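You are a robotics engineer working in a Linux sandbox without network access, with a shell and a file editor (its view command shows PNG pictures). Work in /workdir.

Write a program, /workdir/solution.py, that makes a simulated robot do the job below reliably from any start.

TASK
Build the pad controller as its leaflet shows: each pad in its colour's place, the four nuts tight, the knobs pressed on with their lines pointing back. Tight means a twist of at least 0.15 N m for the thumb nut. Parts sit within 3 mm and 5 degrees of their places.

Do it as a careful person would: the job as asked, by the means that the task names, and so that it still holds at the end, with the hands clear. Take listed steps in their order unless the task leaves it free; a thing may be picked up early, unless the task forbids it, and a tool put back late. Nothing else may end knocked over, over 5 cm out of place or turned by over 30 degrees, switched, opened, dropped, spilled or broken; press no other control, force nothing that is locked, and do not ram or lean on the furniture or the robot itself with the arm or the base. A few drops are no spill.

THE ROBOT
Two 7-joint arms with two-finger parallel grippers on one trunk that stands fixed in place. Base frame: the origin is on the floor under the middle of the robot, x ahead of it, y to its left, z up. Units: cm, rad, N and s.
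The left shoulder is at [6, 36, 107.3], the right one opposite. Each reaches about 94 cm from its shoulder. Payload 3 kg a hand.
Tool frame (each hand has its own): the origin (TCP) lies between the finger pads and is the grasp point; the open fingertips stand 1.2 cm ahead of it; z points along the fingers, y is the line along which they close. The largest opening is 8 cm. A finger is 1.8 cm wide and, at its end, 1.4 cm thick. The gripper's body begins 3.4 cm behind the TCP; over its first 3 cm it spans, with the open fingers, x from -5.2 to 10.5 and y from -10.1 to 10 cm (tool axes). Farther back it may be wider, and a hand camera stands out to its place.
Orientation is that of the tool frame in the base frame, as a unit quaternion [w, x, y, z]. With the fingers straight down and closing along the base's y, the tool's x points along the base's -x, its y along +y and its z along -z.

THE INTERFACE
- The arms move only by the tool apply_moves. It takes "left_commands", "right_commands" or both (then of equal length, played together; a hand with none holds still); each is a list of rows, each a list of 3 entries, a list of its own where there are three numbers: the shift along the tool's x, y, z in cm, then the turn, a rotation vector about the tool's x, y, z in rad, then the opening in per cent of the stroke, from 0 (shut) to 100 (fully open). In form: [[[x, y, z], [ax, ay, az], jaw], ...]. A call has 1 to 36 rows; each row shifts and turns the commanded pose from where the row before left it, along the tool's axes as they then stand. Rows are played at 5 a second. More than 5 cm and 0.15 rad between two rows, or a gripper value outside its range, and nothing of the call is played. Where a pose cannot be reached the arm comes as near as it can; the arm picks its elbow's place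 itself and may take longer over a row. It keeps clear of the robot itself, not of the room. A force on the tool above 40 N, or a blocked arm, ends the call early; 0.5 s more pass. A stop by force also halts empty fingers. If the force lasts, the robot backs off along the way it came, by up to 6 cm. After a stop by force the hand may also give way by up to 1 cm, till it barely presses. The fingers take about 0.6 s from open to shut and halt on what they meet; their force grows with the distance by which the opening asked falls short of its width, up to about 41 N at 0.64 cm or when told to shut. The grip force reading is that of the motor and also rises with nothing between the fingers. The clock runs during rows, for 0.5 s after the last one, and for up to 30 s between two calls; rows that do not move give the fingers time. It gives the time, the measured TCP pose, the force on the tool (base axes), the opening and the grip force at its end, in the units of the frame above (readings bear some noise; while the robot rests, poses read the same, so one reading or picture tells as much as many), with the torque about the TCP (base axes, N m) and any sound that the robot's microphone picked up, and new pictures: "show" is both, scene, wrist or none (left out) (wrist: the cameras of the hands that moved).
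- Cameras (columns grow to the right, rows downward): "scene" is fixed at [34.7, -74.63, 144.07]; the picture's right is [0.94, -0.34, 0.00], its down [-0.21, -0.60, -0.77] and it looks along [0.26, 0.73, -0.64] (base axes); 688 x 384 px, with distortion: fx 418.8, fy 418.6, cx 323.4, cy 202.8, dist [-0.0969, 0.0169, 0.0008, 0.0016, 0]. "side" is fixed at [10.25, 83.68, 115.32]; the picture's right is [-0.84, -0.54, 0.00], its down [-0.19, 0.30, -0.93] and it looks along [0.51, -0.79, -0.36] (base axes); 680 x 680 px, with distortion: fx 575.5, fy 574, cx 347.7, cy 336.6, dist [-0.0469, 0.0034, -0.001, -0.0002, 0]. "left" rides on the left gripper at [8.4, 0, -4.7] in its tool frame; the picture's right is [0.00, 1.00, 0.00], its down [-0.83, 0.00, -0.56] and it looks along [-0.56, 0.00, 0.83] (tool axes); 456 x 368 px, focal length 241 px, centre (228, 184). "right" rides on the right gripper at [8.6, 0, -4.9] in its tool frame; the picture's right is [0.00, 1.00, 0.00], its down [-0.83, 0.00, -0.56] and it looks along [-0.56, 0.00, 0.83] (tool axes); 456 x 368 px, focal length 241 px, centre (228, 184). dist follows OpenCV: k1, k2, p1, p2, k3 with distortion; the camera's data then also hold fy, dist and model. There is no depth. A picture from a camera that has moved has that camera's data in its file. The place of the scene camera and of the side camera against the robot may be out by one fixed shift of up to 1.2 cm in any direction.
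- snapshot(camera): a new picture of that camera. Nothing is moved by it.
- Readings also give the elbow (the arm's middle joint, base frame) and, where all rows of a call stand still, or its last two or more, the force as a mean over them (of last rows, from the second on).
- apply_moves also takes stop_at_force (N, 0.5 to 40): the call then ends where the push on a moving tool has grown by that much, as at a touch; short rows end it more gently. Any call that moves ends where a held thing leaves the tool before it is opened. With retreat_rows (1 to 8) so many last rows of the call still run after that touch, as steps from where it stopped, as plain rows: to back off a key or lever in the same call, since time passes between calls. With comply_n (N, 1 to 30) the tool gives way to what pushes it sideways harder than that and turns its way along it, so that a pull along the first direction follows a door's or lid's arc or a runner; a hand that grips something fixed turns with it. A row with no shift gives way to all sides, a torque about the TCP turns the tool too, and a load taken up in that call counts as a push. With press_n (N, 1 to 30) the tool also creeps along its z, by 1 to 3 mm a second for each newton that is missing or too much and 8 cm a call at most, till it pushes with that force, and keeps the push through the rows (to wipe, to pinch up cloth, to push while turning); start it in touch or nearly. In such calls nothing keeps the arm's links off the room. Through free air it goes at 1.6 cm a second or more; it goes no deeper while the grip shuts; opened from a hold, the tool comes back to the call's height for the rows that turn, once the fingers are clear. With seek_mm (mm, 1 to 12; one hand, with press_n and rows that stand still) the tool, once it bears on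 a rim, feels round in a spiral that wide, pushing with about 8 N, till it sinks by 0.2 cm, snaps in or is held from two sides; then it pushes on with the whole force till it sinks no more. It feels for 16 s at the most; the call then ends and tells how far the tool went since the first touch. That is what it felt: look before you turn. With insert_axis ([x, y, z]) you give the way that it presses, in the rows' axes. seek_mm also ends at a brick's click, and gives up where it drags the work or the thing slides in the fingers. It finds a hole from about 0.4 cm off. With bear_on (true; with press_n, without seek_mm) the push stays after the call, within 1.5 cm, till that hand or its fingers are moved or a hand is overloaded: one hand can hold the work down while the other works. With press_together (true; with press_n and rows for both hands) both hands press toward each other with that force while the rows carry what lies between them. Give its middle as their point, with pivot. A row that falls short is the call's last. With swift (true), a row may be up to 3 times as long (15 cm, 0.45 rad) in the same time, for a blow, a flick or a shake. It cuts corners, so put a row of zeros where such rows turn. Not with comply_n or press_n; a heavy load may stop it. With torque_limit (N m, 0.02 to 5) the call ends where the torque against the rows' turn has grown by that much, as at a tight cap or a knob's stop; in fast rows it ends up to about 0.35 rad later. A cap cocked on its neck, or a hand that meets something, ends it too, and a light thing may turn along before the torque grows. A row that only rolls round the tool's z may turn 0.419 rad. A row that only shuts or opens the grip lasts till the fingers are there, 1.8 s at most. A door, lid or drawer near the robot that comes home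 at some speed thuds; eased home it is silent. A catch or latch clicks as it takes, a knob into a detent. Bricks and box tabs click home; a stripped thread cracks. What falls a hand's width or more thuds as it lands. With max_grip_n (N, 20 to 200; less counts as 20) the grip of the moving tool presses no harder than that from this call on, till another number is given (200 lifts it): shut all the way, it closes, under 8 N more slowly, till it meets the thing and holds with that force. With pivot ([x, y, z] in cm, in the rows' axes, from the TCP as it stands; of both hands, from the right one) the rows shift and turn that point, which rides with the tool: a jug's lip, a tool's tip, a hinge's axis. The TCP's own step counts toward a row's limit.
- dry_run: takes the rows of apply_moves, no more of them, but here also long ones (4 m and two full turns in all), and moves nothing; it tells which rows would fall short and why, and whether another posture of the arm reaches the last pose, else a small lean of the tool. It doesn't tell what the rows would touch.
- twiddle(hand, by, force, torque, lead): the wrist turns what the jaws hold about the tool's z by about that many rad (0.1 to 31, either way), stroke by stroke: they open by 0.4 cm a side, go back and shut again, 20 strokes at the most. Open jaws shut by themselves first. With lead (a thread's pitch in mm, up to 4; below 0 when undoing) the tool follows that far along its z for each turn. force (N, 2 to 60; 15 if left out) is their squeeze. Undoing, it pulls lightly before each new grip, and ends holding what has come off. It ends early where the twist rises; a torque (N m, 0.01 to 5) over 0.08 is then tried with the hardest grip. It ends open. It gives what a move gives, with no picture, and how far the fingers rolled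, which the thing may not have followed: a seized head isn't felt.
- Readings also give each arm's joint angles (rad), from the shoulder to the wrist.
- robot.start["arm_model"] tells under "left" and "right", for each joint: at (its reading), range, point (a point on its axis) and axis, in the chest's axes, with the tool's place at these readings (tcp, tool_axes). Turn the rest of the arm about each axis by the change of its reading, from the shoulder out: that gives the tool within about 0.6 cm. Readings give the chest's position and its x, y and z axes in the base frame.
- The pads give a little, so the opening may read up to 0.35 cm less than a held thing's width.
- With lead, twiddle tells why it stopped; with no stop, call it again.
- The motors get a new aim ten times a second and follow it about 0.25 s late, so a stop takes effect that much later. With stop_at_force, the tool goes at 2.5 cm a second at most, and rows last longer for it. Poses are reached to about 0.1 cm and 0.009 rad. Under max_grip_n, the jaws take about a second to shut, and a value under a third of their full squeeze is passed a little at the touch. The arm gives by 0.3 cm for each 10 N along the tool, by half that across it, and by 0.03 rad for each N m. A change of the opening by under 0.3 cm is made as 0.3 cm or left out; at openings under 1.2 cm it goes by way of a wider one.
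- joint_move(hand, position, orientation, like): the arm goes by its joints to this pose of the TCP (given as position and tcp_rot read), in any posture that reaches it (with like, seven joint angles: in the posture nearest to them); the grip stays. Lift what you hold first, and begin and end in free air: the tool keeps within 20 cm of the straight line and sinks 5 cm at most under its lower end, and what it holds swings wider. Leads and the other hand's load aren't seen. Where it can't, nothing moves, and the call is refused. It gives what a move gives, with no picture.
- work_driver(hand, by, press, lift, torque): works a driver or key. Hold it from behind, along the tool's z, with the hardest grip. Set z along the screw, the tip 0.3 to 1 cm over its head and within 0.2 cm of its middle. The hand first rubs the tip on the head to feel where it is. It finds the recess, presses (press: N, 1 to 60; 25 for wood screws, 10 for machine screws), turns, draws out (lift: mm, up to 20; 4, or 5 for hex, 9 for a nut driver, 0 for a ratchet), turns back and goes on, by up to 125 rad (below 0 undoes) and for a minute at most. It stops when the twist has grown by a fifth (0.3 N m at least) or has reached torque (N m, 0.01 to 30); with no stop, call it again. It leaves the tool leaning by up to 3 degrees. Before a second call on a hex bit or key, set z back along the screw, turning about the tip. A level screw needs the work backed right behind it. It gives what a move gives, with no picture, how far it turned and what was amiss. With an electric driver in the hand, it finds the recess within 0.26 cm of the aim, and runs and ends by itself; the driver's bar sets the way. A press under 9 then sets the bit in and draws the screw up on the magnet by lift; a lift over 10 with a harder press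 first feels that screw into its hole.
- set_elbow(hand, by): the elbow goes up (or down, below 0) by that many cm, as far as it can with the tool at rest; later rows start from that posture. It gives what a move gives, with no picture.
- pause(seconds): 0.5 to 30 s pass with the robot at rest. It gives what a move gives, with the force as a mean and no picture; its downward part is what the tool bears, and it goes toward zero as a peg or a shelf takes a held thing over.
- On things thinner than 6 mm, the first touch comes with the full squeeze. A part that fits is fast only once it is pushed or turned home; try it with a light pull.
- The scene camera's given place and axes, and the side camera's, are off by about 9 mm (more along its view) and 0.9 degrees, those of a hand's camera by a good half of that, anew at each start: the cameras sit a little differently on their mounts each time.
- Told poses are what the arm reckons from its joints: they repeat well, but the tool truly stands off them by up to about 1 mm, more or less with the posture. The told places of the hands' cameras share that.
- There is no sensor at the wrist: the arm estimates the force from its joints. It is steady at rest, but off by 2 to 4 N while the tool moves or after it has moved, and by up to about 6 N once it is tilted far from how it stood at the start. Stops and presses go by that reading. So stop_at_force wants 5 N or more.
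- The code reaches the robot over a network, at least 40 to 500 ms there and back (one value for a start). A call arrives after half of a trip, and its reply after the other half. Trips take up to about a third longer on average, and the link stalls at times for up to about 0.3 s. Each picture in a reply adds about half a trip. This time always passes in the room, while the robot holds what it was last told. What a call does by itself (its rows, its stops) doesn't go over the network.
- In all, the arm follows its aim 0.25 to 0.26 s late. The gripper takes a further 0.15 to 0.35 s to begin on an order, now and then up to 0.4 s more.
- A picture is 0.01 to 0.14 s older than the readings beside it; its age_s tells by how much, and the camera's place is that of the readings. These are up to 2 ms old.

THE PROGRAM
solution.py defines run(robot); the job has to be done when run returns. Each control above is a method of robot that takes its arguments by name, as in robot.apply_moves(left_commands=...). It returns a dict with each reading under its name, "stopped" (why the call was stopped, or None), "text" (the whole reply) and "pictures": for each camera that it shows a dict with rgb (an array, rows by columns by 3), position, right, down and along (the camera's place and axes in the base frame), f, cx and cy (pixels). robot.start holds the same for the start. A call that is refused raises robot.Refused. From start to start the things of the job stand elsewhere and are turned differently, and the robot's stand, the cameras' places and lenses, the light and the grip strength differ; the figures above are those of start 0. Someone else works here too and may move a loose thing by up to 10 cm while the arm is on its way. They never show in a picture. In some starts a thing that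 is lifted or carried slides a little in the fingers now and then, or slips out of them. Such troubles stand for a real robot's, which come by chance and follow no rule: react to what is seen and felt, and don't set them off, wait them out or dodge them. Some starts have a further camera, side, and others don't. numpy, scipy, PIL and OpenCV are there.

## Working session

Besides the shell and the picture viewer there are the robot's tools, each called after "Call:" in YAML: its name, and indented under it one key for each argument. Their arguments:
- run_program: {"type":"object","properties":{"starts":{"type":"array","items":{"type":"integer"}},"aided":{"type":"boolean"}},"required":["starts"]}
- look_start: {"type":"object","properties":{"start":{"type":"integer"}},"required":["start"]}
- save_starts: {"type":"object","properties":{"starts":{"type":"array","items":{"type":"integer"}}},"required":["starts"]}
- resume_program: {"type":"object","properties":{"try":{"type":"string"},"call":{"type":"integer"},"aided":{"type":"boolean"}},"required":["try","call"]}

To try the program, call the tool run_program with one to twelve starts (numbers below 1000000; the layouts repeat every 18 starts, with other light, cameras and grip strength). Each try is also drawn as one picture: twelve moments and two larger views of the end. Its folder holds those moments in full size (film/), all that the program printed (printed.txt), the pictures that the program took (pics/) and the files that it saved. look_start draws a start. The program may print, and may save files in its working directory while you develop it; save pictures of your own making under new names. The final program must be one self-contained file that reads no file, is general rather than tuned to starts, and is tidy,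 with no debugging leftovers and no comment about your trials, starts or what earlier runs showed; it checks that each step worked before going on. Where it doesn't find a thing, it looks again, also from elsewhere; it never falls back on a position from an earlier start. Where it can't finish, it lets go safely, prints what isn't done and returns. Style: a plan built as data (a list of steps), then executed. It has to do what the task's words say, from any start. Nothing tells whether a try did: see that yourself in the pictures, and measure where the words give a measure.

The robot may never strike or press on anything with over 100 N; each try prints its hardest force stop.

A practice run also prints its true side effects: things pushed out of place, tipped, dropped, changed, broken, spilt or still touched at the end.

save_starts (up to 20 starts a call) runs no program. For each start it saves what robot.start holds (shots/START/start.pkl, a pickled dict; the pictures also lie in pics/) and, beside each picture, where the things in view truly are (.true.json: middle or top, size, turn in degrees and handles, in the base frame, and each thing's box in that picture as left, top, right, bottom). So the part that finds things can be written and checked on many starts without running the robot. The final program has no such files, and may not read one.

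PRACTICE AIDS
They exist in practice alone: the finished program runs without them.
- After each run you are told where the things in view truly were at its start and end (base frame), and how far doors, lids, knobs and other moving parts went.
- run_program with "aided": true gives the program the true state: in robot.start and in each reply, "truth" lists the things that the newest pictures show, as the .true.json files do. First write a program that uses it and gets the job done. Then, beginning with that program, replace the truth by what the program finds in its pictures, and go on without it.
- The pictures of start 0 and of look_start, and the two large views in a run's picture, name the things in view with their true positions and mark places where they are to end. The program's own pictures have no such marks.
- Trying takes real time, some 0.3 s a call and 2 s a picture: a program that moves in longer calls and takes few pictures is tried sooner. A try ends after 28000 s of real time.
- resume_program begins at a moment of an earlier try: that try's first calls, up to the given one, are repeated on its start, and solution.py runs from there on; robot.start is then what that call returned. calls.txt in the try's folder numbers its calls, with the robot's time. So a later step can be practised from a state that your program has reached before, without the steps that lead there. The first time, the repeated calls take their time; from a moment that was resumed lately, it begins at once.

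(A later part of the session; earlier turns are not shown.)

Call:
run_program:
  starts: [78,79,80,81,82,83,84,85,86,87,88,89]
  aided: true

```text
start 78: the program ran to its end; ended at 3378 s after 1636 calls; force stops 0; side effects: none; picture: runs/036_start78/film.png
truly, at the start (base frame, cm): pad circuit board middle [76.1, 25.9, 77.3], turned -2.0 degrees; face plate middle [74.6, -21.0, 76.1], turned -176.0 degrees; yellow drum pad middle [64.2, -3.6, 74.7], turned -86.0 degrees; purple drum pad middle [58.8, 34.9, 74.7], turned -85.0 degrees; purple drum pad middle [62.3, -35.6, 74.7], turned -102.0 degrees; blue drum pad middle [59.0, 8.7, 74.7], turned -1.0 degrees; red drum pad middle [55.6, 22.3, 74.7], turned -180.0 degrees; yellow drum pad middle [53.3, 8.3, 74.7], turned -63.0 degrees; red drum pad middle [54.0, -19.0, 74.7], turned 72.0 degrees; blue drum pad middle [67.0, 6.2, 74.7], turned 10.0 degrees; thumb nut middle [55.9, -0.6, 74.7], turned -3.0 degrees; thumb nut middle [57.0, -12.4, 74.7], turned -78.0 degrees; thumb nut middle [70.6, -34.8, 74.7], turned 46.0 degrees; thumb nut middle [82.6, -34.7, 74.7], turned 71.0 degrees; black knob middle [55.0, 28.0, 74.9], turned 63.0 degrees; black knob middle [64.5, 38.5, 74.9], turned -132.0 degrees
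truly, at the end (base frame, cm): pad circuit board middle [69.5, 3.2, 76.9], turned -90.0 degrees; face plate middle [69.4, 3.1, 76.6], turned -90.0 degrees; yellow drum pad middle [65.1, 5.4, 76.5], turned -90.0 degrees; purple drum pad middle [69.5, 1.0, 76.5], turned 180.0 degrees; purple drum pad middle [69.5, 5.4, 76.5], turned 0.0 degrees; blue drum pad middle [69.5, -3.4, 76.5], turned -90.0 degrees; red drum pad middle [65.1, 9.8, 76.5], turned -180.0 degrees; yellow drum pad middle [69.5, 9.8, 76.5], turned -90.0 degrees; red drum pad middle [65.1, 1.0, 76.5], turned 90.0 degrees; blue drum pad middle [65.1, -3.4, 76.5], turned 0.0 degrees; thumb nut middle [74.5, 14.3, 77.5], turned -34.0 degrees; thumb nut middle [64.4, -7.9, 77.5], turned -156.0 degrees; thumb nut middle [74.4, -7.9, 77.5], turned 30.0 degrees; thumb nut middle [64.5, 14.3, 77.5], turned 2.0 degrees; black knob middle [74.4, -2.0, 77.7], turned -90.0 degrees; black knob middle [74.4, 8.4, 77.7], turned -89.0 degrees
seat pad 2: the left hand didn't get where it was sent
seat pad 2: the purple has slipped out of the fingers
seat pad 2: the purple has slipped out of the fingers
seat pad 3: the purple has slipped out of the fingers
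seat pad 3: no purple could be taken up as it is needed
seat pad 4: the blue has slipped out of the fingers
seat pad 5: the red has slipped out of the fingers
lay the face plate over the pads: the plate has slipped out of the fingers
tighten nut 1: the nut has slipped out of the fingers
press on knob 3: the knob has slipped out of the fingers
The controller is built.
calls 1636 pics 304 sim 3377.7 real 2923 cpu 124

start 79: the program ran to its end; ended at 2485 s after 1275 calls; force stops 0; side effects: none; picture: runs/036_start79/film.png
truly, at the start (base frame, cm): pad circuit board middle [74.7, 27.6, 77.3], turned -1.0 degrees; face plate middle [75.9, -23.6, 76.1], turned 178.0 degrees; yellow drum pad middle [53.2, -12.4, 74.7], turned 95.0 degrees; purple drum pad middle [53.7, 21.5, 74.7], turned 86.0 degrees; purple drum pad middle [65.7, -7.8, 74.7], turned -87.0 degrees; blue drum pad middle [66.4, 5.8, 74.7], turned 83.0 degrees; red drum pad middle [58.6, 3.9, 74.7], turned -53.0 degrees; yellow drum pad middle [56.3, 32.8, 74.7], turned 137.0 degrees; red drum pad middle [55.7, 12.7, 74.7], turned 155.0 degrees; blue drum pad middle [62.7, 16.0, 74.7], turned -68.0 degrees; thumb nut middle [57.0, -29.1, 74.7], turned 59.0 degrees; thumb nut middle [57.9, -17.4, 74.7], turned -75.0 degrees; thumb nut middle [77.8, -41.5, 74.7], turned -115.0 degrees; thumb nut middle [68.6, -35.7, 74.7], turned -148.0 degrees; black knob middle [64.8, 39.9, 74.9], turned -33.0 degrees; black knob middle [82.1, 41.2, 74.9], turned -155.0 degrees
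truly, at the end (base frame, cm): pad circuit board middle [69.6, 3.0, 76.9], turned -90.0 degrees; face plate middle [69.6, 3.0, 76.6], turned -89.0 degrees; yellow drum pad middle [69.5, 9.6, 76.5], turned 91.0 degrees; purple drum pad middle [69.6, 5.2, 76.5], turned 0.0 degrees; purple drum pad middle [69.6, 0.8, 76.5], turned 1.0 degrees; blue drum pad middle [65.3, -3.7, 76.5], turned -90.0 degrees; red drum pad middle [65.2, 0.7, 76.5], turned -90.0 degrees; yellow drum pad middle [65.2, 5.1, 76.5], turned -89.0 degrees; red drum pad middle [65.1, 9.6, 76.5], turned 90.0 degrees; blue drum pad middle [69.6, -3.6, 76.5], turned -89.0 degrees; thumb nut middle [64.6, -8.1, 77.5], turned 118.0 degrees; thumb nut middle [74.5, 14.2, 77.5], turned -119.0 degrees; thumb nut middle [64.5, 14.1, 77.5], turned -132.0 degrees; thumb nut middle [74.6, -8.0, 77.5], turned -146.0 degrees; black knob middle [74.4, 8.2, 77.7], turned -90.0 degrees; black knob middle [74.5, 3.0, 77.7], turned -89.0 degrees
bring the base within reach: the blue has slipped out of the fingers
lay the board on the base: the board has slipped out of the fingers
seat pad 2: the purple has slipped out of the fingers
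seat pad 6: the yellow has slipped out of the fingers
lay the face plate over the pads: the plate has slipped out of the fingers
press on knob 1: the knob has slipped out of the fingers
press on knob 2: the knob has slipped out of the fingers
press on knob 3: the knob has slipped out of the fingers
The controller is built.
calls 1275 pics 225 sim 2484.8 real 2422 cpu 88

start 80: the program ran to its end; ended at 4553 s after 2278 calls; force stops 0; side effects: none; picture: runs/036_start80/film.png
truly, at the start (base frame, cm): pad circuit board middle [68.3, 17.0, 77.3], turned 0.0 degrees; face plate middle [67.2, -29.5, 76.1], turned -180.0 degrees; yellow drum pad middle [60.7, -14.5, 74.7], turned -69.0 degrees; purple drum pad middle [55.5, 2.2, 74.7], turned 4.0 degrees; purple drum pad middle [50.0, -19.3, 74.7], turned -80.0 degrees; blue drum pad middle [61.3, -0.3, 74.7], turned -68.0 degrees; red drum pad middle [60.5, -7.0, 74.7], turned 78.0 degrees; yellow drum pad middle [54.3, -6.7, 74.7], turned -91.0 degrees; red drum pad middle [48.6, -33.6, 74.7], turned -130.0 degrees; blue drum pad middle [52.0, 20.7, 74.7], turned -43.0 degrees; thumb nut middle [60.8, -51.8, 74.7], turned -133.0 degrees; thumb nut middle [52.1, -40.2, 74.7], turned -90.0 degrees; thumb nut middle [61.9, -43.4, 74.7], turned 138.0 degrees; thumb nut middle [77.9, -41.0, 74.7], turned -96.0 degrees; black knob middle [53.1, 28.2, 74.9], turned -65.0 degrees; black knob middle [80.9, 27.4, 74.9], turned 52.0 degrees
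truly, at the end (base frame, cm): pad circuit board middle [68.9, -7.0, 76.9], turned -91.0 degrees; face plate middle [68.9, -7.0, 76.6], turned -91.0 degrees; yellow drum pad middle [64.5, -4.7, 76.5], turned -91.0 degrees; purple drum pad middle [68.9, -4.8, 76.5], turned 89.0 degrees; purple drum pad middle [68.8, -9.2, 76.5], turned -1.0 degrees; blue drum pad middle [68.7, -13.6, 76.5], turned -1.0 degrees; red drum pad middle [64.6, -0.3, 76.5], turned -1.0 degrees; yellow drum pad middle [69.0, -0.4, 76.5], turned -91.0 degrees; red drum pad middle [64.4, -9.1, 76.5], turned -91.0 degrees; blue drum pad middle [64.3, -13.5, 76.5], turned -1.0 degrees; thumb nut middle [73.7, -18.2, 77.5], turned -90.0 degrees; thumb nut middle [63.7, -18.0, 77.5], turned 173.0 degrees; thumb nut middle [68.5, -17.9, 77.7], turned -26.0 degrees; thumb nut middle [74.0, 4.0, 77.5], turned -85.0 degrees; black knob middle [53.1, 28.2, 74.9], turned -65.0 degrees; black knob middle [80.9, 27.4, 74.9], turned 52.0 degrees
bring the base within reach: the blue has slipped out of the fingers
lay the board on the base: the board has slipped out of the fingers
seat pad 6: the yellow has slipped out of the fingers
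tighten nut 2: the nut has slipped out of the fingers
tighten nut 3: no nut is to be found
tighten nut 3: no nut is to be found
tighten nut 3: no nut is to be found
tighten nut 3: no nut is to be found
tighten nut 3: no nut is to be found
tighten nut 3: no nut is to be found
tighten nut 3: no nut is to be found
tighten nut 3: no nut is to be found
Not done: tighten nut 3; press on knob 1; press on knob 2; press on knob 3
calls 2278 pics 776 sim 4552.6 real 3336 cpu 130

start 81: the program ran to its end; ended at 2825 s after 1460 calls; force stops 0; side effects: none; picture: runs/036_start81/film.png
truly, at the start (base frame, cm): pad circuit board middle [67.5, 17.8, 77.3], turned 9.0 degrees; face plate middle [66.9, -36.0, 76.1], turned -179.0 degrees; yellow drum pad middle [56.0, -11.7, 74.7], turned -71.0 degrees; purple drum pad middle [59.5, -1.6, 74.7], turned -115.0 degrees; purple drum pad middle [58.2, -18.4, 74.7], turned -131.0 degrees; blue drum pad middle [51.6, -1.3, 74.7], turned -174.0 degrees; red drum pad middle [51.9, -19.5, 74.7], turned 74.0 degrees; yellow drum pad middle [49.1, 9.0, 74.7], turned 95.0 degrees; red drum pad middle [48.8, -12.2, 74.7], turned 149.0 degrees; blue drum pad middle [49.8, 19.4, 74.7], turned 167.0 degrees; thumb nut middle [49.5, -46.0, 74.7], turned -13.0 degrees; thumb nut middle [61.6, -12.2, 74.7], turned 127.0 degrees; thumb nut middle [56.7, -48.8, 74.7], turned 14.0 degrees; thumb nut middle [74.8, -51.4, 74.7], turned -13.0 degrees; black knob middle [57.9, 32.8, 74.9], turned -84.0 degrees; black knob middle [62.2, 33.4, 74.9], turned -148.0 degrees
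truly, at the end (base frame, cm): pad circuit board middle [68.7, -6.8, 76.9], turned -90.0 degrees; face plate middle [68.6, -6.8, 76.6], turned -90.0 degrees; yellow drum pad middle [68.6, -0.3, 76.5], turned -89.0 degrees; purple drum pad middle [68.6, -4.6, 76.5], turned -89.0 degrees; purple drum pad middle [68.7, -9.1, 76.5], turned -90.0 degrees; blue drum pad middle [68.7, -13.4, 76.5], turned -180.0 degrees; red drum pad middle [64.3, -9.1, 76.5], turned 90.0 degrees; yellow drum pad middle [64.2, -4.7, 76.5], turned 90.0 degrees; red drum pad middle [64.2, -0.3, 76.5], turned -179.0 degrees; blue drum pad middle [64.3, -13.4, 76.5], turned -180.0 degrees; thumb nut middle [63.7, -18.0, 77.5], turned -86.0 degrees; thumb nut middle [63.6, 4.2, 77.5], turned 109.0 degrees; thumb nut middle [73.6, 4.3, 77.5], turned -22.0 degrees; thumb nut middle [73.7, -17.9, 77.5], turned -37.0 degrees; black knob middle [73.6, -6.8, 77.7], turned -90.0 degrees; black knob middle [73.5, -1.6, 77.7], turned -90.0 degrees
bring the base within reach: the nut has slipped out of the fingers
lay the board on the base: the board has slipped out of the fingers
seat pad 2: the purple has slipped out of the fingers
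seat pad 2: the fingers didn't close on the purple
seat pad 7: the red has slipped out of the fingers
seat pad 6: the yellow has slipped out of the fingers
lay the face plate over the pads: the plate has slipped out of the fingers
lay the face plate over the pads: the plate has slipped out of the fingers
tighten nut 1: the nut has slipped out of the fingers
tighten nut 4: the nut has slipped out of the fingers
tighten nut 2: the nut has slipped out of the fingers
tighten nut 3: the nut has slipped out of the fingers
tighten nut 3: the nut has slipped out of the fingers
press on knob 1: the knob has slipped out of the fingers
The controller is built.
calls 1460 pics 275 sim 2824.8 real 2596 cpu 103

start 82: the program ran to its end; ended at 1552 s after 759 calls; force stops 0; side effects: none; picture: runs/036_start82/film.png
truly, at the start (base frame, cm): pad circuit board middle [64.5, 27.1, 77.3], turned -2.0 degrees; face plate middle [66.6, -24.1, 76.1], turned 174.0 degrees; yellow drum pad middle [53.4, 7.6, 74.7], turned 119.0 degrees; purple drum pad middle [47.7, 17.5, 74.7], turned 151.0 degrees; purple drum pad middle [47.2, -10.4, 74.7], turned -94.0 degrees; blue drum pad middle [54.9, 1.8, 74.7], turned -94.0 degrees; red drum pad middle [45.7, -3.2, 74.7], turned 92.0 degrees; yellow drum pad middle [44.8, -19.0, 74.7], turned -122.0 degrees; red drum pad middle [56.1, -45.7, 74.7], turned -28.0 degrees; blue drum pad middle [46.6, 32.5, 74.7], turned -144.0 degrees; thumb nut middle [49.7, -47.5, 74.7], turned 13.0 degrees; thumb nut middle [46.4, -33.8, 74.7], turned 121.0 degrees; thumb nut middle [84.6, -26.4, 74.7], turned -3.0 degrees; thumb nut middle [77.1, -45.8, 74.7], turned -66.0 degrees; black knob middle [47.3, 41.5, 74.9],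 turned -148.0 degrees; black knob middle [65.8, 41.6, 74.9], turned -83.0 degrees
truly, at the end (base frame, cm): pad circuit board middle [66.2, 3.1, 76.9], turned -90.0 degrees; face plate middle [66.6, -24.1, 76.1], turned 174.0 degrees; yellow drum pad middle [66.3, 9.7, 76.5], turned 90.0 degrees; purple drum pad middle [66.3, 5.3, 76.5], turned 0.0 degrees; purple drum pad middle [66.3, 0.9, 76.5], turned -90.0 degrees; blue drum pad middle [66.2, -3.5, 76.5], turned 180.0 degrees; red drum pad middle [61.9, 9.7, 76.5], turned 180.0 degrees; yellow drum pad middle [44.8, -19.0, 74.7], turned -122.0 degrees; red drum pad middle [61.9, 1.0, 76.5], turned 0.0 degrees; blue drum pad middle [56.6, 9.1, 74.7], turned -147.0 degrees; thumb nut middle [49.7, -47.5, 74.7], turned 13.0 degrees; thumb nut middle [46.4, -33.8, 74.7], turned 121.0 degrees; thumb nut middle [84.6, -26.4, 74.7], turned -3.0 degrees; thumb nut middle [77.1, -45.8, 74.7], turned -66.0 degrees; black knob middle [47.3, 41.5, 74.9], turned -148.0 degrees; black knob middle [65.8, 41.6, 74.9], turned -83.0 degrees
lay the board on the base: the board has slipped out of the fingers
seat pad 2: the purple has slipped out of the fingers
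seat pad 4: the blue has slipped out of the fingers
seat pad 4: the fingers didn't close on the blue
seat pad 7: the red has slipped out of the fingers
seat pad 8: the blue has slipped out of the fingers
seat pad 8: the fingers didn't close on the blue
seat pad 8: the fingers didn't close on the blue
seat pad 8: the fingers didn't close on the blue
seat pad 8: the fingers didn't close on the blue
seat pad 8: the fingers didn't close on the blue
seat pad 8: the fingers didn't close on the blue
seat pad 8: the fingers didn't close on the blue
Not done: seat pad 8; seat pad 6; lay the face plate over the pads; tighten nut 1; tighten nut 4; tighten nut 2; tighten nut 3; press on knob 1; press on knob 2; press on knob 3
calls 759 pics 185 sim 1552.2 real 1319 cpu 69

start 83: the program ran to its end; ended at 2873 s after 1311 calls; force stops 0; side effects: none; picture: runs/036_start83/film.png
truly, at the start (base frame, cm): pad circuit board middle [68.9, 17.3, 77.3], turned 3.0 degrees; face plate middle [67.6, -32.6, 76.1], turned -179.0 degrees; yellow drum pad middle [53.2, -46.7, 74.7], turned 117.0 degrees; purple drum pad middle [51.0, 5.2, 74.7], turned 108.0 degrees; purple drum pad middle [50.7, -21.5, 74.7], turned 175.0 degrees; blue drum pad middle [60.6, 3.0, 74.7], turned 133.0 degrees; red drum pad middle [57.6, -15.4, 74.7], turned -61.0 degrees; yellow drum pad middle [53.7, -2.5, 74.7], turned 10.0 degrees; red drum pad middle [59.5, -4.7, 74.7], turned 100.0 degrees; blue drum pad middle [51.7, 32.7, 74.7], turned -101.0 degrees; thumb nut middle [62.6, -20.0, 74.7], turned 64.0 degrees; thumb nut middle [65.6, -46.8, 74.7], turned -175.0 degrees; thumb nut middle [50.8, -34.1, 74.7], turned 122.0 degrees; thumb nut middle [87.9, -37.4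, 74.7], turned 84.0 degrees; black knob middle [52.6, 26.5, 74.9], turned -45.0 degrees; black knob middle [61.7, 31.8, 74.9], turned -166.0 degrees
truly, at the end (base frame, cm): pad circuit board middle [67.6, -7.1, 76.9], turned -90.0 degrees; face plate middle [67.6, -7.0, 76.6], turned -90.0 degrees; yellow drum pad middle [63.2, -4.8, 76.5], turned 90.0 degrees; purple drum pad middle [67.6, -4.8, 76.5], turned 90.0 degrees; purple drum pad middle [67.6, -9.2, 76.5], turned -90.0 degrees; blue drum pad middle [63.2, -13.6, 76.5], turned -90.0 degrees; red drum pad middle [63.2, -9.2, 76.5], turned -90.0 degrees; yellow drum pad middle [67.6, -0.4, 76.5], turned 0.0 degrees; red drum pad middle [63.2, -0.4, 76.5], turned -180.0 degrees; blue drum pad middle [67.6, -13.6, 76.5], turned 0.0 degrees; thumb nut middle [72.5, 4.1, 77.5], turned -12.0 degrees; thumb nut middle [72.6, -18.1, 77.5], turned -178.0 degrees; thumb nut middle [62.6, -18.1, 77.5], turned 84.0 degrees; thumb nut middle [62.5, 4.1, 77.5], turned 9.0 degrees; black knob middle [72.5, -7.0, 77.7], turned -90.0 degrees; black knob middle [72.5, -12.2, 77.7], turned -91.0 degrees
bring the base within reach: the blue has slipped out of the fingers
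lay the board on the base: the board has slipped out of the fingers
seat pad 3: the purple has slipped out of the fingers
seat pad 4: the blue has slipped out of the fingers
seat pad 8: the blue has slipped out of the fingers
lay the face plate over the pads: the plate has slipped out of the fingers
lay the face plate over the pads: the plate has slipped out of the fingers
tighten nut 1: the nut has slipped out of the fingers
tighten nut 3: the nut has slipped out of the fingers
The controller is built.
calls 1311 pics 228 sim 2872.9 real 2641 cpu 88

start 84: the program ran to its end; ended at 2859 s after 1264 calls; force stops 0; side effects: none; picture: runs/036_start84/film.png
truly, at the start (base frame, cm): pad circuit board middle [70.4, 29.5, 77.3], turned -1.0 degrees; face plate middle [67.5, -22.0, 76.1], turned 180.0 degrees; yellow drum pad middle [52.4, 23.9, 74.7], turned 123.0 degrees; purple drum pad middle [50.8, 37.6, 74.7], turned 111.0 degrees; purple drum pad middle [48.9, -9.6, 74.7], turned 54.0 degrees; blue drum pad middle [60.2, 4.3, 74.7], turned -118.0 degrees; red drum pad middle [60.8, -2.4, 74.7], turned -82.0 degrees; yellow drum pad middle [51.4, 15.0, 74.7], turned 32.0 degrees; red drum pad middle [49.6, -24.3, 74.7], turned -163.0 degrees; blue drum pad middle [59.0, 12.0, 74.7], turned -87.0 degrees; thumb nut middle [55.8, -10.3, 74.7], turned -64.0 degrees; thumb nut middle [91.1, -18.9, 74.7], turned 163.0 degrees; thumb nut middle [70.4, -34.5, 74.7], turned 98.0 degrees; thumb nut middle [78.3, -36.6, 74.7], turned 122.0 degrees; black knob middle [51.7, 29.2, 74.9], turned -83.0 degrees; black knob middle [61.6, 41.1, 74.9], turned -127.0 degrees
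truly, at the end (base frame, cm): pad circuit board middle [68.6, 3.1, 76.9], turned -90.0 degrees; face plate middle [68.6, 3.1, 76.6], turned -90.0 degrees; yellow drum pad middle [64.2, 5.3, 76.5], turned 90.0 degrees; purple drum pad middle [68.6, 0.9, 76.5], turned 0.0 degrees; purple drum pad middle [68.6, 5.3, 76.5], turned -90.0 degrees; blue drum pad middle [68.6, -3.5, 76.5], turned -90.0 degrees; red drum pad middle [64.3, 9.7, 76.5], turned -90.0 degrees; yellow drum pad middle [68.7, 9.7, 76.5], turned 0.0 degrees; red drum pad middle [64.2, 0.9, 76.5], turned 180.0 degrees; blue drum pad middle [64.2, -3.5, 76.5], turned -90.0 degrees; thumb nut middle [73.6, 14.1, 77.5], turned -32.0 degrees; thumb nut middle [63.6, 14.2, 77.5], turned 100.0 degrees; thumb nut middle [73.5, -8.1, 77.5], turned -8.0 degrees; thumb nut middle [63.5, -8.0, 77.5], turned 98.0 degrees; black knob middle [73.6, 8.3, 77.7], turned -90.0 degrees; black knob middle [73.5, 3.1, 77.7], turned -90.0 degrees
bring the base within reach: the blue has slipped out of the fingers
seat pad 1: the yellow has slipped out of the fingers
seat pad 2: the purple has slipped out of the fingers
seat pad 3: the purple has slipped out of the fingers
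lay the face plate over the pads: the plate has slipped out of the fingers
lay the face plate over the pads: the plate has slipped out of the fingers
tighten nut 4: the nut has slipped out of the fingers
tighten nut 2: the nut has slipped out of the fingers
tighten nut 3: the nut has slipped out of the fingers
press on knob 1: the knob has slipped out of the fingers
The controller is built.
calls 1264 pics 229 sim 2859.0 real 2620 cpu 84

start 85: the program ran to its end; ended at 4019 s after 1751 calls; force stops 0; side effects: none; picture: runs/036_start85/film.png
truly, at the start (base frame, cm): pad circuit board middle [58.1, 22.1, 77.3], turned -3.0 degrees; face plate middle [55.9, -27.9, 76.1], turned -179.0 degrees; yellow drum pad middle [41.4, 4.6, 74.7], turned 59.0 degrees; purple drum pad middle [39.8, 18.6, 74.7], turned 60.0 degrees; purple drum pad middle [38.2, -13.6, 74.7], turned 176.0 degrees; blue drum pad middle [51.1, 4.0, 74.7], turned -106.0 degrees; red drum pad middle [44.4, -10.7, 74.7], turned -112.0 degrees; yellow drum pad middle [51.2, -12.0, 74.7], turned -45.0 degrees; red drum pad middle [38.6, -20.4, 74.7], turned 54.0 degrees; blue drum pad middle [52.2, -3.2, 74.7], turned -69.0 degrees; thumb nut middle [56.1, -42.9, 74.7], turned 24.0 degrees; thumb nut middle [45.6, -49.1, 74.7], turned 104.0 degrees; thumb nut middle [58.2, -50.0, 74.7], turned -99.0 degrees; thumb nut middle [80.9, -19.5, 74.7], turned 167.0 degrees; black knob middle [41.6, 25.1, 74.9], turned 81.0 degrees; black knob middle [52.6, 35.9, 74.9], turned -128.0 degrees
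truly, at the end (base frame, cm): pad circuit board middle [58.9, -1.8, 76.9], turned -89.0 degrees; face plate middle [58.9, -1.8, 76.6], turned -89.0 degrees; yellow drum pad middle [58.8, 4.8, 76.5], turned 91.0 degrees; purple drum pad middle [59.0, -4.0, 76.5], turned 1.0 degrees; purple drum pad middle [58.9, 0.4, 76.5], turned -179.0 degrees; blue drum pad middle [54.6, -8.5, 76.5], turned 91.0 degrees; red drum pad middle [54.4, 4.7, 76.5], turned -179.0 degrees; yellow drum pad middle [54.5, 0.3, 76.5], turned -179.0 degrees; red drum pad middle [54.6, -4.1, 76.5], turned 91.0 degrees; blue drum pad middle [59.1, -8.4, 76.5], turned 1.0 degrees; thumb nut middle [54.1, -13.0, 77.5], turned -32.0 degrees; thumb nut middle [64.1, -12.9, 77.5], turned 89.0 degrees; thumb nut middle [53.8, 9.2, 77.5], turned -92.0 degrees; thumb nut middle [63.8, 9.3, 77.5], turned 99.0 degrees; black knob middle [63.8, 3.4, 77.7], turned -90.0 degrees; black knob middle [63.9, -7.0, 77.7], turned -89.0 degrees
bring the base within reach: the yellow has slipped out of the fingers
seat pad 1: the yellow has slipped out of the fingers
seat pad 2: the purple has slipped out of the fingers
seat pad 4: the blue has slipped out of the fingers
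seat pad 5: the red has slipped out of the fingers
seat pad 8: the blue has slipped out of the fingers
seat pad 6: the yellow has slipped out of the fingers
seat pad 6: no yellow could be taken up as it is needed
lay the face plate over the pads: the plate has slipped out of the fingers
press on knob 2: the knob has slipped out of the fingers
press on knob 3: the knob has slipped out of the fingers
The controller is built.
calls 1751 pics 353 sim 4019.2 real 3311 cpu 139

start 86: the program ran to its end; ended at 2667 s after 1253 calls; force stops 0; side effects: none; picture: runs/036_start86/film.png
truly, at the start (base frame, cm): pad circuit board middle [62.5, 23.0, 77.3], turned 0.0 degrees; face plate middle [62.0, -27.0, 76.1], turned 176.0 degrees; yellow drum pad middle [47.0, 7.3, 74.7], turned 8.0 degrees; purple drum pad middle [45.1, 26.2, 74.7], turned -111.0 degrees; purple drum pad middle [51.5, -14.1, 74.7], turned 144.0 degrees; blue drum pad middle [47.3, -0.9, 74.7], turned 68.0 degrees; red drum pad middle [43.4, -12.6, 74.7], turned 140.0 degrees; yellow drum pad middle [56.9, -5.0, 74.7], turned -2.0 degrees; red drum pad middle [50.4, -7.6, 74.7], turned -16.0 degrees; blue drum pad middle [54.3, 6.4, 74.7], turned 48.0 degrees; thumb nut middle [54.4, -44.2, 74.7], turned 120.0 degrees; thumb nut middle [44.6, -29.3, 74.7], turned 168.0 degrees; thumb nut middle [60.7, -39.7, 74.7], turned -177.0 degrees; thumb nut middle [88.3, -21.7, 74.7], turned 134.0 degrees; black knob middle [51.7, 36.5, 74.9], turned 66.0 degrees; black knob middle [61.4, 36.2, 74.9], turned -134.0 degrees
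truly, at the end (base frame, cm): pad circuit board middle [66.1, -1.9, 76.9], turned -90.0 degrees; face plate middle [66.1, -1.9, 76.6], turned -90.0 degrees; yellow drum pad middle [66.1, 4.7, 76.5], turned 0.0 degrees; purple drum pad middle [66.1, -4.1, 76.5], turned -90.0 degrees; purple drum pad middle [66.1, 0.3, 76.5], turned 0.0 degrees; blue drum pad middle [66.2, -8.5, 76.5], turned 90.0 degrees; red drum pad middle [61.8, -4.1, 76.5], turned -180.0 degrees; yellow drum pad middle [61.7, 0.2, 76.5], turned 0.0 degrees; red drum pad middle [61.7, 4.7, 76.5], turned -90.0 degrees; blue drum pad middle [61.7, -8.5, 76.5], turned -180.0 degrees; thumb nut middle [71.2, -13.0, 77.5], turned 95.0 degrees; thumb nut middle [71.0, 9.2, 77.5], turned 99.0 degrees; thumb nut middle [61.2, -13.0, 77.5], turned 93.0 degrees; thumb nut middle [61.0, 9.2, 77.5], turned 106.0 degrees; black knob middle [71.0, -1.9, 77.7], turned -89.0 degrees; black knob middle [71.0, 3.3, 77.7], turned -90.0 degrees
bring the base within reach: the yellow isn't as it was seen
lay the board on the base: the board has slipped out of the fingers
lay the board on the base: the board has slipped out of the fingers
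seat pad 3: the purple doesn't go into its place
seat pad 4: the blue has slipped out of the fingers
lay the face plate over the pads: the plate has slipped out of the fingers
tighten nut 1: the nut has slipped out of the fingers
press on knob 1: the knob has slipped out of the fingers
press on knob 3: the knob has slipped out of the fingers
press on knob 3: the knob has slipped out of the fingers
The controller is built.
calls 1253 pics 221 sim 2666.8 real 2547 cpu 88

start 87: the program ran to its end; ended at 2908 s after 1294 calls; force stops 0; side effects: none; picture: runs/036_start87/film.png
truly, at the start (base frame, cm): pad circuit board middle [73.3, 12.5, 77.3], turned -2.0 degrees; face plate middle [74.6, -35.2, 76.1], turned -177.0 degrees; yellow drum pad middle [60.0, -47.9, 74.7], turned 98.0 degrees; purple drum pad middle [56.3, 13.3, 74.7], turned -55.0 degrees; purple drum pad middle [61.7, -16.9, 74.7], turned -87.0 degrees; blue drum pad middle [64.2, -2.5, 74.7], turned 157.0 degrees; red drum pad middle [64.3, -10.3, 74.7], turned -112.0 degrees; yellow drum pad middle [53.8, 1.3, 74.7], turned -57.0 degrees; red drum pad middle [55.8, -12.5, 74.7], turned -5.0 degrees; blue drum pad middle [58.0, -26.3, 74.7], turned -50.0 degrees; thumb nut middle [58.9, -42.5, 74.7], turned 161.0 degrees; thumb nut middle [68.5, -46.2, 74.7], turned 64.0 degrees; thumb nut middle [73.7, -49.5, 74.7], turned 53.0 degrees; thumb nut middle [86.4, -49.2, 74.7], turned 158.0 degrees; black knob middle [55.2, 23.8, 74.9], turned -52.0 degrees; black knob middle [68.2, 25.6, 74.9], turned -128.0 degrees
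truly, at the end (base frame, cm): pad circuit board middle [65.3, -12.2, 76.9], turned -89.0 degrees; face plate middle [65.3, -12.2, 76.6], turned -90.0 degrees; yellow drum pad middle [60.9, -10.0, 76.5], turned 91.0 degrees; purple drum pad middle [65.4, -14.4, 76.5], turned -89.0 degrees; purple drum pad middle [65.3, -10.0, 76.5], turned 1.0 degrees; blue drum pad middle [61.0, -18.8, 76.5], turned -179.0 degrees; red drum pad middle [61.0, -14.4, 76.5], turned -90.0 degrees; yellow drum pad middle [65.2, -5.6, 76.5], turned -89.0 degrees; red drum pad middle [60.9, -5.7, 76.5], turned 1.0 degrees; blue drum pad middle [65.4, -18.8, 76.5], turned 90.0 degrees; thumb nut middle [70.2, -1.0, 77.5], turned 178.0 degrees; thumb nut middle [60.4, -23.3, 77.5], turned 20.0 degrees; thumb nut middle [70.4, -23.2, 77.5], turned -8.0 degrees; thumb nut middle [60.2, -1.1, 77.5], turned -95.0 degrees; black knob middle [70.2, -12.1, 77.7], turned -89.0 degrees; black knob middle [70.2, -6.9, 77.7], turned -89.0 degrees
bring the base within reach: the red has slipped out of the fingers
lay the board on the base: the board has slipped out of the fingers
lay the face plate over the pads: the plate has slipped out of the fingers
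tighten nut 4: the nut has slipped out of the fingers
tighten nut 3: the nut has slipped out of the fingers
press on knob 3: the knob has slipped out of the fingers
press on knob 3: the fingers didn't close on the knob
press on knob 3: the fingers didn't close on the knob
press on knob 3: the fingers didn't close on the knob
press on knob 3: the fingers didn't close on the knob
press on knob 3: the fingers didn't close on the knob
press on knob 3: the fingers didn't close on the knob
press on knob 3: the fingers didn't close on the knob
Not done: press on knob 3
calls 1294 pics 232 sim 2907.8 real 2688 cpu 94

start 88: the program ran to its end; ended at 2411 s after 1043 calls; force stops 0; side effects: none; picture: runs/036_start88/film.png
truly, at the start (base frame, cm): pad circuit board middle [63.0, 28.0, 77.3], turned 0.0 degrees; face plate middle [64.9, -24.9, 76.1], turned -178.0 degrees; yellow drum pad middle [53.3, -3.2, 74.7], turned -18.0 degrees; purple drum pad middle [44.9, 13.9, 74.7], turned -133.0 degrees; purple drum pad middle [45.7, -13.5, 74.7], turned 9.0 degrees; blue drum pad middle [55.7, 4.2, 74.7], turned 23.0 degrees; red drum pad middle [44.4, -3.1, 74.7], turned -23.0 degrees; yellow drum pad middle [45.5, 24.5, 74.7], turned -129.0 degrees; red drum pad middle [52.3, -11.9, 74.7], turned 62.0 degrees; blue drum pad middle [55.1, 13.5, 74.7], turned -22.0 degrees; thumb nut middle [45.5, -28.9, 74.7], turned 0.0 degrees; thumb nut middle [48.8, -20.2, 74.7], turned 23.0 degrees; thumb nut middle [60.7, -38.6, 74.7], turned 16.0 degrees; thumb nut middle [70.9, -42.1, 74.7], turned 141.0 degrees; black knob middle [48.3, 39.4, 74.9], turned 41.0 degrees; black knob middle [60.6, 40.2, 74.9], turned -143.0 degrees
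truly, at the end (base frame, cm): pad circuit board middle [65.5, 3.1, 76.9], turned -90.0 degrees; face plate middle [65.4, 3.1, 76.6], turned -90.0 degrees; yellow drum pad middle [65.4, 9.7, 76.5], turned 0.0 degrees; purple drum pad middle [65.4, 5.3, 76.5], turned -180.0 degrees; purple drum pad middle [65.4, 0.9, 76.5], turned 91.0 degrees; blue drum pad middle [65.5, -3.4, 76.5], turned 0.0 degrees; red drum pad middle [61.0, 9.7, 76.5], turned 1.0 degrees; yellow drum pad middle [61.0, 5.3, 76.5], turned 180.0 degrees; red drum pad middle [61.1, 0.9, 76.5], turned 90.0 degrees; blue drum pad middle [61.1, -3.5, 76.5], turned 0.0 degrees; thumb nut middle [60.5, -8.0, 77.5], turned -94.0 degrees; thumb nut middle [70.3, 14.3, 77.5], turned -14.0 degrees; thumb nut middle [70.5, -7.9, 77.5], turned -130.0 degrees; thumb nut middle [60.3, 14.2, 77.5], turned 80.0 degrees; black knob middle [70.4, 3.2, 77.7], turned -89.0 degrees; black knob middle [70.3, 8.4, 77.7], turned -89.0 degrees
bring the base within reach: the blue has slipped out of the fingers
lay the board on the base: the board has slipped out of the fingers
seat pad 6: the yellow has slipped out of the fingers
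lay the face plate over the pads: the plate has slipped out of the fingers
tighten nut 3: the nut has slipped out of the fingers
The controller is built.
calls 1043 pics 166 sim 2410.8 real 2365 cpu 63

start 89: the program ran to its end; ended at 2848 s after 1357 calls; force stops 0; side effects: none; picture: runs/036_start89/film.png
truly, at the start (base frame, cm): pad circuit board middle [78.0, 17.4, 77.3], turned 2.0 degrees; face plate middle [80.1, -36.5, 76.1], turned 174.0 degrees; yellow drum pad middle [67.3, -6.7, 74.7], turned 23.0 degrees; purple drum pad middle [57.5, 11.5, 74.7], turned 61.0 degrees; purple drum pad middle [58.1, -23.7, 74.7], turned 171.0 degrees; blue drum pad middle [56.5, 1.8, 74.7], turned 17.0 degrees; red drum pad middle [56.6, -16.0, 74.7], turned -54.0 degrees; yellow drum pad middle [56.7, -3.6, 74.7], turned -97.0 degrees; red drum pad middle [66.6, -24.3, 74.7], turned 9.0 degrees; blue drum pad middle [62.4, -0.6, 74.7], turned -161.0 degrees; thumb nut middle [62.1, -43.0, 74.7], turned 164.0 degrees; thumb nut middle [63.3, -15.3, 74.7], turned 33.0 degrees; thumb nut middle [65.3, -48.1, 74.7], turned -115.0 degrees; thumb nut middle [89.9, -14.0, 74.7], turned -141.0 degrees; black knob middle [55.6, 25.7, 74.9], turned -31.0 degrees; black knob middle [65.3, 30.2, 74.9], turned -152.0 degrees
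truly, at the end (base frame, cm): pad circuit board middle [68.6, -7.0, 76.9], turned -91.0 degrees; face plate middle [68.6, -7.0, 76.6], turned -91.0 degrees; yellow drum pad middle [64.2, -4.8, 76.5], turned -1.0 degrees; purple drum pad middle [68.6, -4.8, 76.5], turned 90.0 degrees; purple drum pad middle [68.6, -9.2, 76.5], turned 179.0 degrees; blue drum pad middle [68.5, -13.6, 76.5], turned -1.0 degrees; red drum pad middle [64.2, -9.1, 76.5], turned 89.0 degrees; yellow drum pad middle [68.7, -0.4, 76.5], turned -91.0 degrees; red drum pad middle [64.3, -0.4, 76.5], turned 89.0 degrees; blue drum pad middle [64.1, -13.6, 76.5], turned 179.0 degrees; thumb nut middle [63.4, -18.0, 77.5], turned 146.0 degrees; thumb nut middle [73.7, 4.0, 77.5], turned -114.0 degrees; thumb nut middle [73.4, -18.2, 77.5], turned -136.0 degrees; thumb nut middle [63.7, 4.2, 77.5], turned -179.0 degrees; black knob middle [73.5, -1.8, 77.7], turned -91.0 degrees; black knob middle [73.5, -7.0, 77.7], turned -91.0 degrees
lay the board on the base: the board has slipped out of the fingers
seat pad 2: the purple has slipped out of the fingers
seat pad 5: the red has slipped out of the fingers
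lay the face plate over the pads: the plate has slipped out of the fingers
tighten nut 1: the nut has slipped out of the fingers
press on knob 1: the knob has slipped out of the fingers
press on knob 2: the knob has slipped out of the fingers
press on knob 3: the knob has slipped out of the fingers
The controller is built.
calls 1357 pics 233 sim 2848.4 real 2728 cpu 90
```

```bash
cd /workdir; n=$(grep -n "DROP nut" runs/036_start80/log.txt | head -1 | cut -d: -f1); tail -n +$n runs/036_start80/log.txt | grep -v " mv " | head -40 | cut -c1-200; echo; n=$(grep -n "DROP blue" runs/036_start82/log.txt | tail -1 | cut -d: -f1); tail -n +$n runs/036_start82/log.txt | grep -v " mv " | head -50 | cut -c1-220
```

```text
 677 DROP nut 13 16
 679 !! the nut has slipped out of the fingers
 679 == recover
 679 > retrieve right nut [ 73.643 -18.006  79.95 ]
 681   pic right look<retrieve [69.210 -18.080 93.081 y-3.108 t0.561 0.017]
 681 > examine right nut[64.225 -4.747 75.760 y1.516 t0.000 0.000]?2
 683   pic right look<examine [59.810 -4.890 91.521 y-3.108 t0.561 0.017]
 685   pic right look<retrieve [77.210 -20.410 93.131 y2.546 t0.086 -0.052]
 687   pic right look<retrieve [69.740 -16.130 93.151 y-0.453 t-0.084 0.042]
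 687 > examine right nut[71.993 -19.906 74.000 y1.149 t0.000 0.000]?2
 689   pic right look<examine [73.430 -24.020 89.801 y-1.238 t-0.185 0.532]
 689 > measure right
 691   pic right look<measure [67.320 -5.450 91.331 y-0.716 t-0.113 0.097]
 693   pic right look<measure [66.670 -6.840 91.351 y-0.011 t-0.147 0.007]
 695   pic right look<measure [67.280 -8.260 91.271 y0.688 t-0.115 -0.091]
 695   fit measure 404 [68.907 -6.882 76.700 y-1.584 t0.000 0.000] d [-0.006 -0.01   0.   ] 0.000 share 0.95 584
 695 == tighten nut 2 1421.4
 695 > examine right nut[60.774 -51.702 74.000 y1.042 t0.000 0.000]?0
 697   pic right look<examine [64.050 -48.940 89.941 y0.686 t-0.437 -0.355]
 697   part examine nut [60.815 -51.726 74.000 y1.444 t0.000 0.000] d [ 0.005 -0.003  0.   ] -0.021 share 0.85 34 true [ 60.8 -51.8  74.7] -133.0 tilt 0 [74.0, 75.5]
 697 > pick right nut[60.810 -51.722 74.000 y1.465 t0.000 0.000]?0 0.58
 699   pic right pick<g [60.800 -51.750 79.361 y-1.153 t-0.004 -0.002]
 699   part pick nut [60.849 -51.699 74.000 y1.346 t0.000 0.000] d [0.04  0.023 0.   ] -0.119 share 0.90 55 true [ 60.8 -51.8  74.7] -133.0 tilt 0 [74.0, 75.5]
 703 > bring_over right (11.1, 5.0) 2.6 [0.    0.262 0.524 0.785 1.047 1.309 1.571 1.833 2.094 2.356 2.618 2.88  3.142 3.403 3.665 3.927 4.189 4.451 4.712 4.974 5.236 5.498 5.76  6.021]
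 705   pic right bring_over<g [73.850 -18.040 80.911 y-0.162 t0.000 -0.004]
 705   fit best_of  [73.844 -18.046 79.130 y2.337 t-0.000 0.004] d [0. 0. 0.] 0.000 share 0.76 22
 705   fit best_of  [73.844 -18.046 78.847 y2.337 t-0.000 0.004] d [0.    0.    0.017] 0.000 share 0.00 0
 705   fit best_of  [73.844 -18.046 78.666 y2.337 t-0.000 0.004] d [0.    0.    0.136] 0.000 share 0.00 0
 705   fit best_of  [73.844 -18.046 78.230 y2.337 t-0.000 0.004] d [0. 0. 0.] 0.000 share 0.00 0
 705   inhand nut  [ 0.006 -0.     1.782] d [-0. -0. -0.] [ 0. -0. -0.]
 705   fit bring_over 404 [68.925 -6.917 76.675 y-1.585 t0.000 0.000] d [ 0.017 -0.034 -0.025] -0.000 share 0.90 77
 705 > fit_on right [73.771 -18.085 76.675 y2.342 t0.000 0.000] 1.45 0.75
 713   pic right fit_on<g [73.730 -18.120 79.231 y-0.153 t-0.000 -0.004]
 713   fit best_of  [73.724 -18.126 77.486 y2.345 t0.000 0.004] d [0.    0.    0.036] 0.000 share 0.55 16
 713   fit best_of  [73.724 -18.126 77.150 y2.345 t0.000 0.004] d [0. 0. 0.] 0.000 share 0.00 0
 713   fit best_of  [73.724 -18.126 76.901 y2.345 t0.000 0.004] d [0.    0.    0.051] 0.000 share 0.00 0
 713   fit best_of  [73.724 -18.126 76.550 y2.345 t0.000 0.004] d [0. 0. 0.] 0.000 share 0.00 0
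 713   inhand nut  [ 0.006 -0.     1.745] d [-0.    -0.    -0.036] [ 0. -0. -0.]
 713 > wiggle [73.777 -18.086 78.420 y-0.156 t0.000 -0.000] 0.12 0.03
 720   pic right inspect<inspect [73.800 -18.070 82.741 y-0.457 t0.003 0.004]

 551 DROP blue 11 14
 553 !! the blue has slipped out of the fingers
 553 == recover
 554 > retrieve left blue [56.873  7.784 79.17 ]
 556   pic left look<retrieve [61.080 8.670 93.057 y0.198 t-0.553 -0.111]
 556 > examine left blue[56.510 9.108 74.000 y0.568 t0.000 0.000]?1
 558   pic left look<examine [60.810 9.910 89.817 y0.197 t-0.554 -0.111]
 560   pic left look<examine [58.070 8.800 84.737 y3.012 t-0.000 0.001]
 562   pic left look<examine [56.080 10.520 84.767 y-1.273 t0.001 -0.004]
 564   pic left look<examine [55.360 8.130 84.737 y0.724 t0.002 -0.002]
 564   anyway blue [56.555 9.102 74.126 y0.564 t-0.037 0.036] tilt 0.05 share 0.88 235 true [56.6  9.1 74.7] -147.0 tilt 0 [74.0, 75.5]
 564 > measure left
 566   pic left look<measure [64.360 4.590 90.387 y-0.701 t-0.112 0.100]
 568   pic left look<measure [63.890 3.180 90.397 y-0.001 t-0.154 -0.000]
 570   pic left look<measure [64.370 1.830 90.367 y0.700 t-0.110 -0.098]
 570   fit measure 352 [65.942 3.122 75.760 y-1.573 t0.000 0.000] d [-0.105 -0.094  0.   ] -0.002 share 0.96 345
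 570   fit measure 48 [65.994 3.047 75.600 y-1.571 t0.000 0.000] d [ 0.052 -0.075  0.   ] 0.002 share 0.85 116
 570 == seat pad 8 1121.0
 570 > examine left blue[56.555 9.102 74.000 y0.564 t0.000 0.000]?0
 572   pic left look<examine [59.900 11.920 89.857 y0.699 t-0.433 -0.364]
 572   part examine blue [56.562 9.054 74.000 y0.557 t0.000 0.000] d [-0.001 -0.002  0.   ] 0.001 share 0.98 58 true [56.6  9.1 74.7] -147.0 tilt 0 [74.0, 75.5]
 572 > pick left blue[56.563 9.056 74.000 y0.555 t0.000 0.000]?0 0.8
 574   pic left pick<g [56.590 9.050 79.527 y0.558 t-0.006 -0.003]
 574   part pick blue [56.601 9.151 74.000 y0.597 t0.000 0.000] d [0.038 0.095 0.   ] 0.042 share 0.49 34 true [56.6  9.1 74.7] -147.0 tilt 0 [74.0, 75.5]
 576   STOP apply_moves stopped in row 5 (left hand): the force on the tool changed by as much as was asked; the commanded pose now lies on the row's line, as far along as the tool got None
 577 > wiggle [56.601 9.151 76.000 y0.597 t0.000 0.000] 0.15 0.02
 580 > wiggle [56.601 9.151 76.000 y0.597 t0.000 0.000] 0.3 0.02
 585 !! the fingers didn't close on the blue
 585 == recover
 585 > measure left
 587   pic left look<measure [64.270 4.520 90.257 y-0.702 t-0.116 0.102]
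 589   pic left look<measure [63.700 3.100 90.377 y-0.003 t-0.150 0.002]
 591   pic left look<measure [64.240 1.760 90.377 y0.699 t-0.117 -0.101]
 591   fit measure 352 [65.972 3.079 75.760 y-1.574 t0.000 0.000] d [ 0.03  -0.044  0.   ] -0.000 share 0.97 350
 591   fit measure 48 [65.973 3.049 75.600 y-1.572 t0.000 0.000] d [ 0.    -0.029  0.   ] 0.001 share 0.86 115
 591 == seat pad 8 1164.2
 591 > examine left blue[56.601 9.151 74.000 y0.597 t0.000 0.000]?1
 593   pic left look<examine [59.990 12.000 89.887 y0.697 t-0.433 -0.362]
 596   pic left look<examine [58.000 8.830 84.697 y3.013 t0.000 0.001]
 598   pic left look<examine [56.140 10.440 84.727 y-1.270 t-0.005 -0.005]
 600   pic left look<examine [55.450 8.000 84.757 y0.724 t0.002 -0.002]
 600   anyway blue [56.582 9.100 74.151 y0.559 t-0.047 0.026] tilt 0.05 share 0.89 236 true [56.6  9.1 74.7] -147.0 tilt 0 [74.0, 75.5]
 600 > pick left blue[56.582 9.100 74.000 y0.559 t0.000 0.000]?0 0.8
 602   pic left pick<g [56.570 9.130 79.467 y0.557 t0.002 -0.003]
 602   part pick blue [56.604 9.170 74.000 y0.596 t0.000 0.000] d [0.023 0.07  0.   ] 0.038 share 0.52 36 true [56.6  9.1 74.7] -147.0 tilt 0 [74.0, 75.5]
 604   STOP apply_moves stopped in row 5 (left hand): the force on the tool changed by as much as was asked; the commanded pose now lies on the row's line, as far along as the tool got None
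 606 > wiggle [56.604 9.170 76.000 y0.596 t0.000 0.000] 0.15 0.02
 609 > wiggle [56.604 9.170 76.000 y0.596 t0.000 0.000] 0.3 0.02
 614 !! the fingers didn't close on the blue
 614 == recover
```

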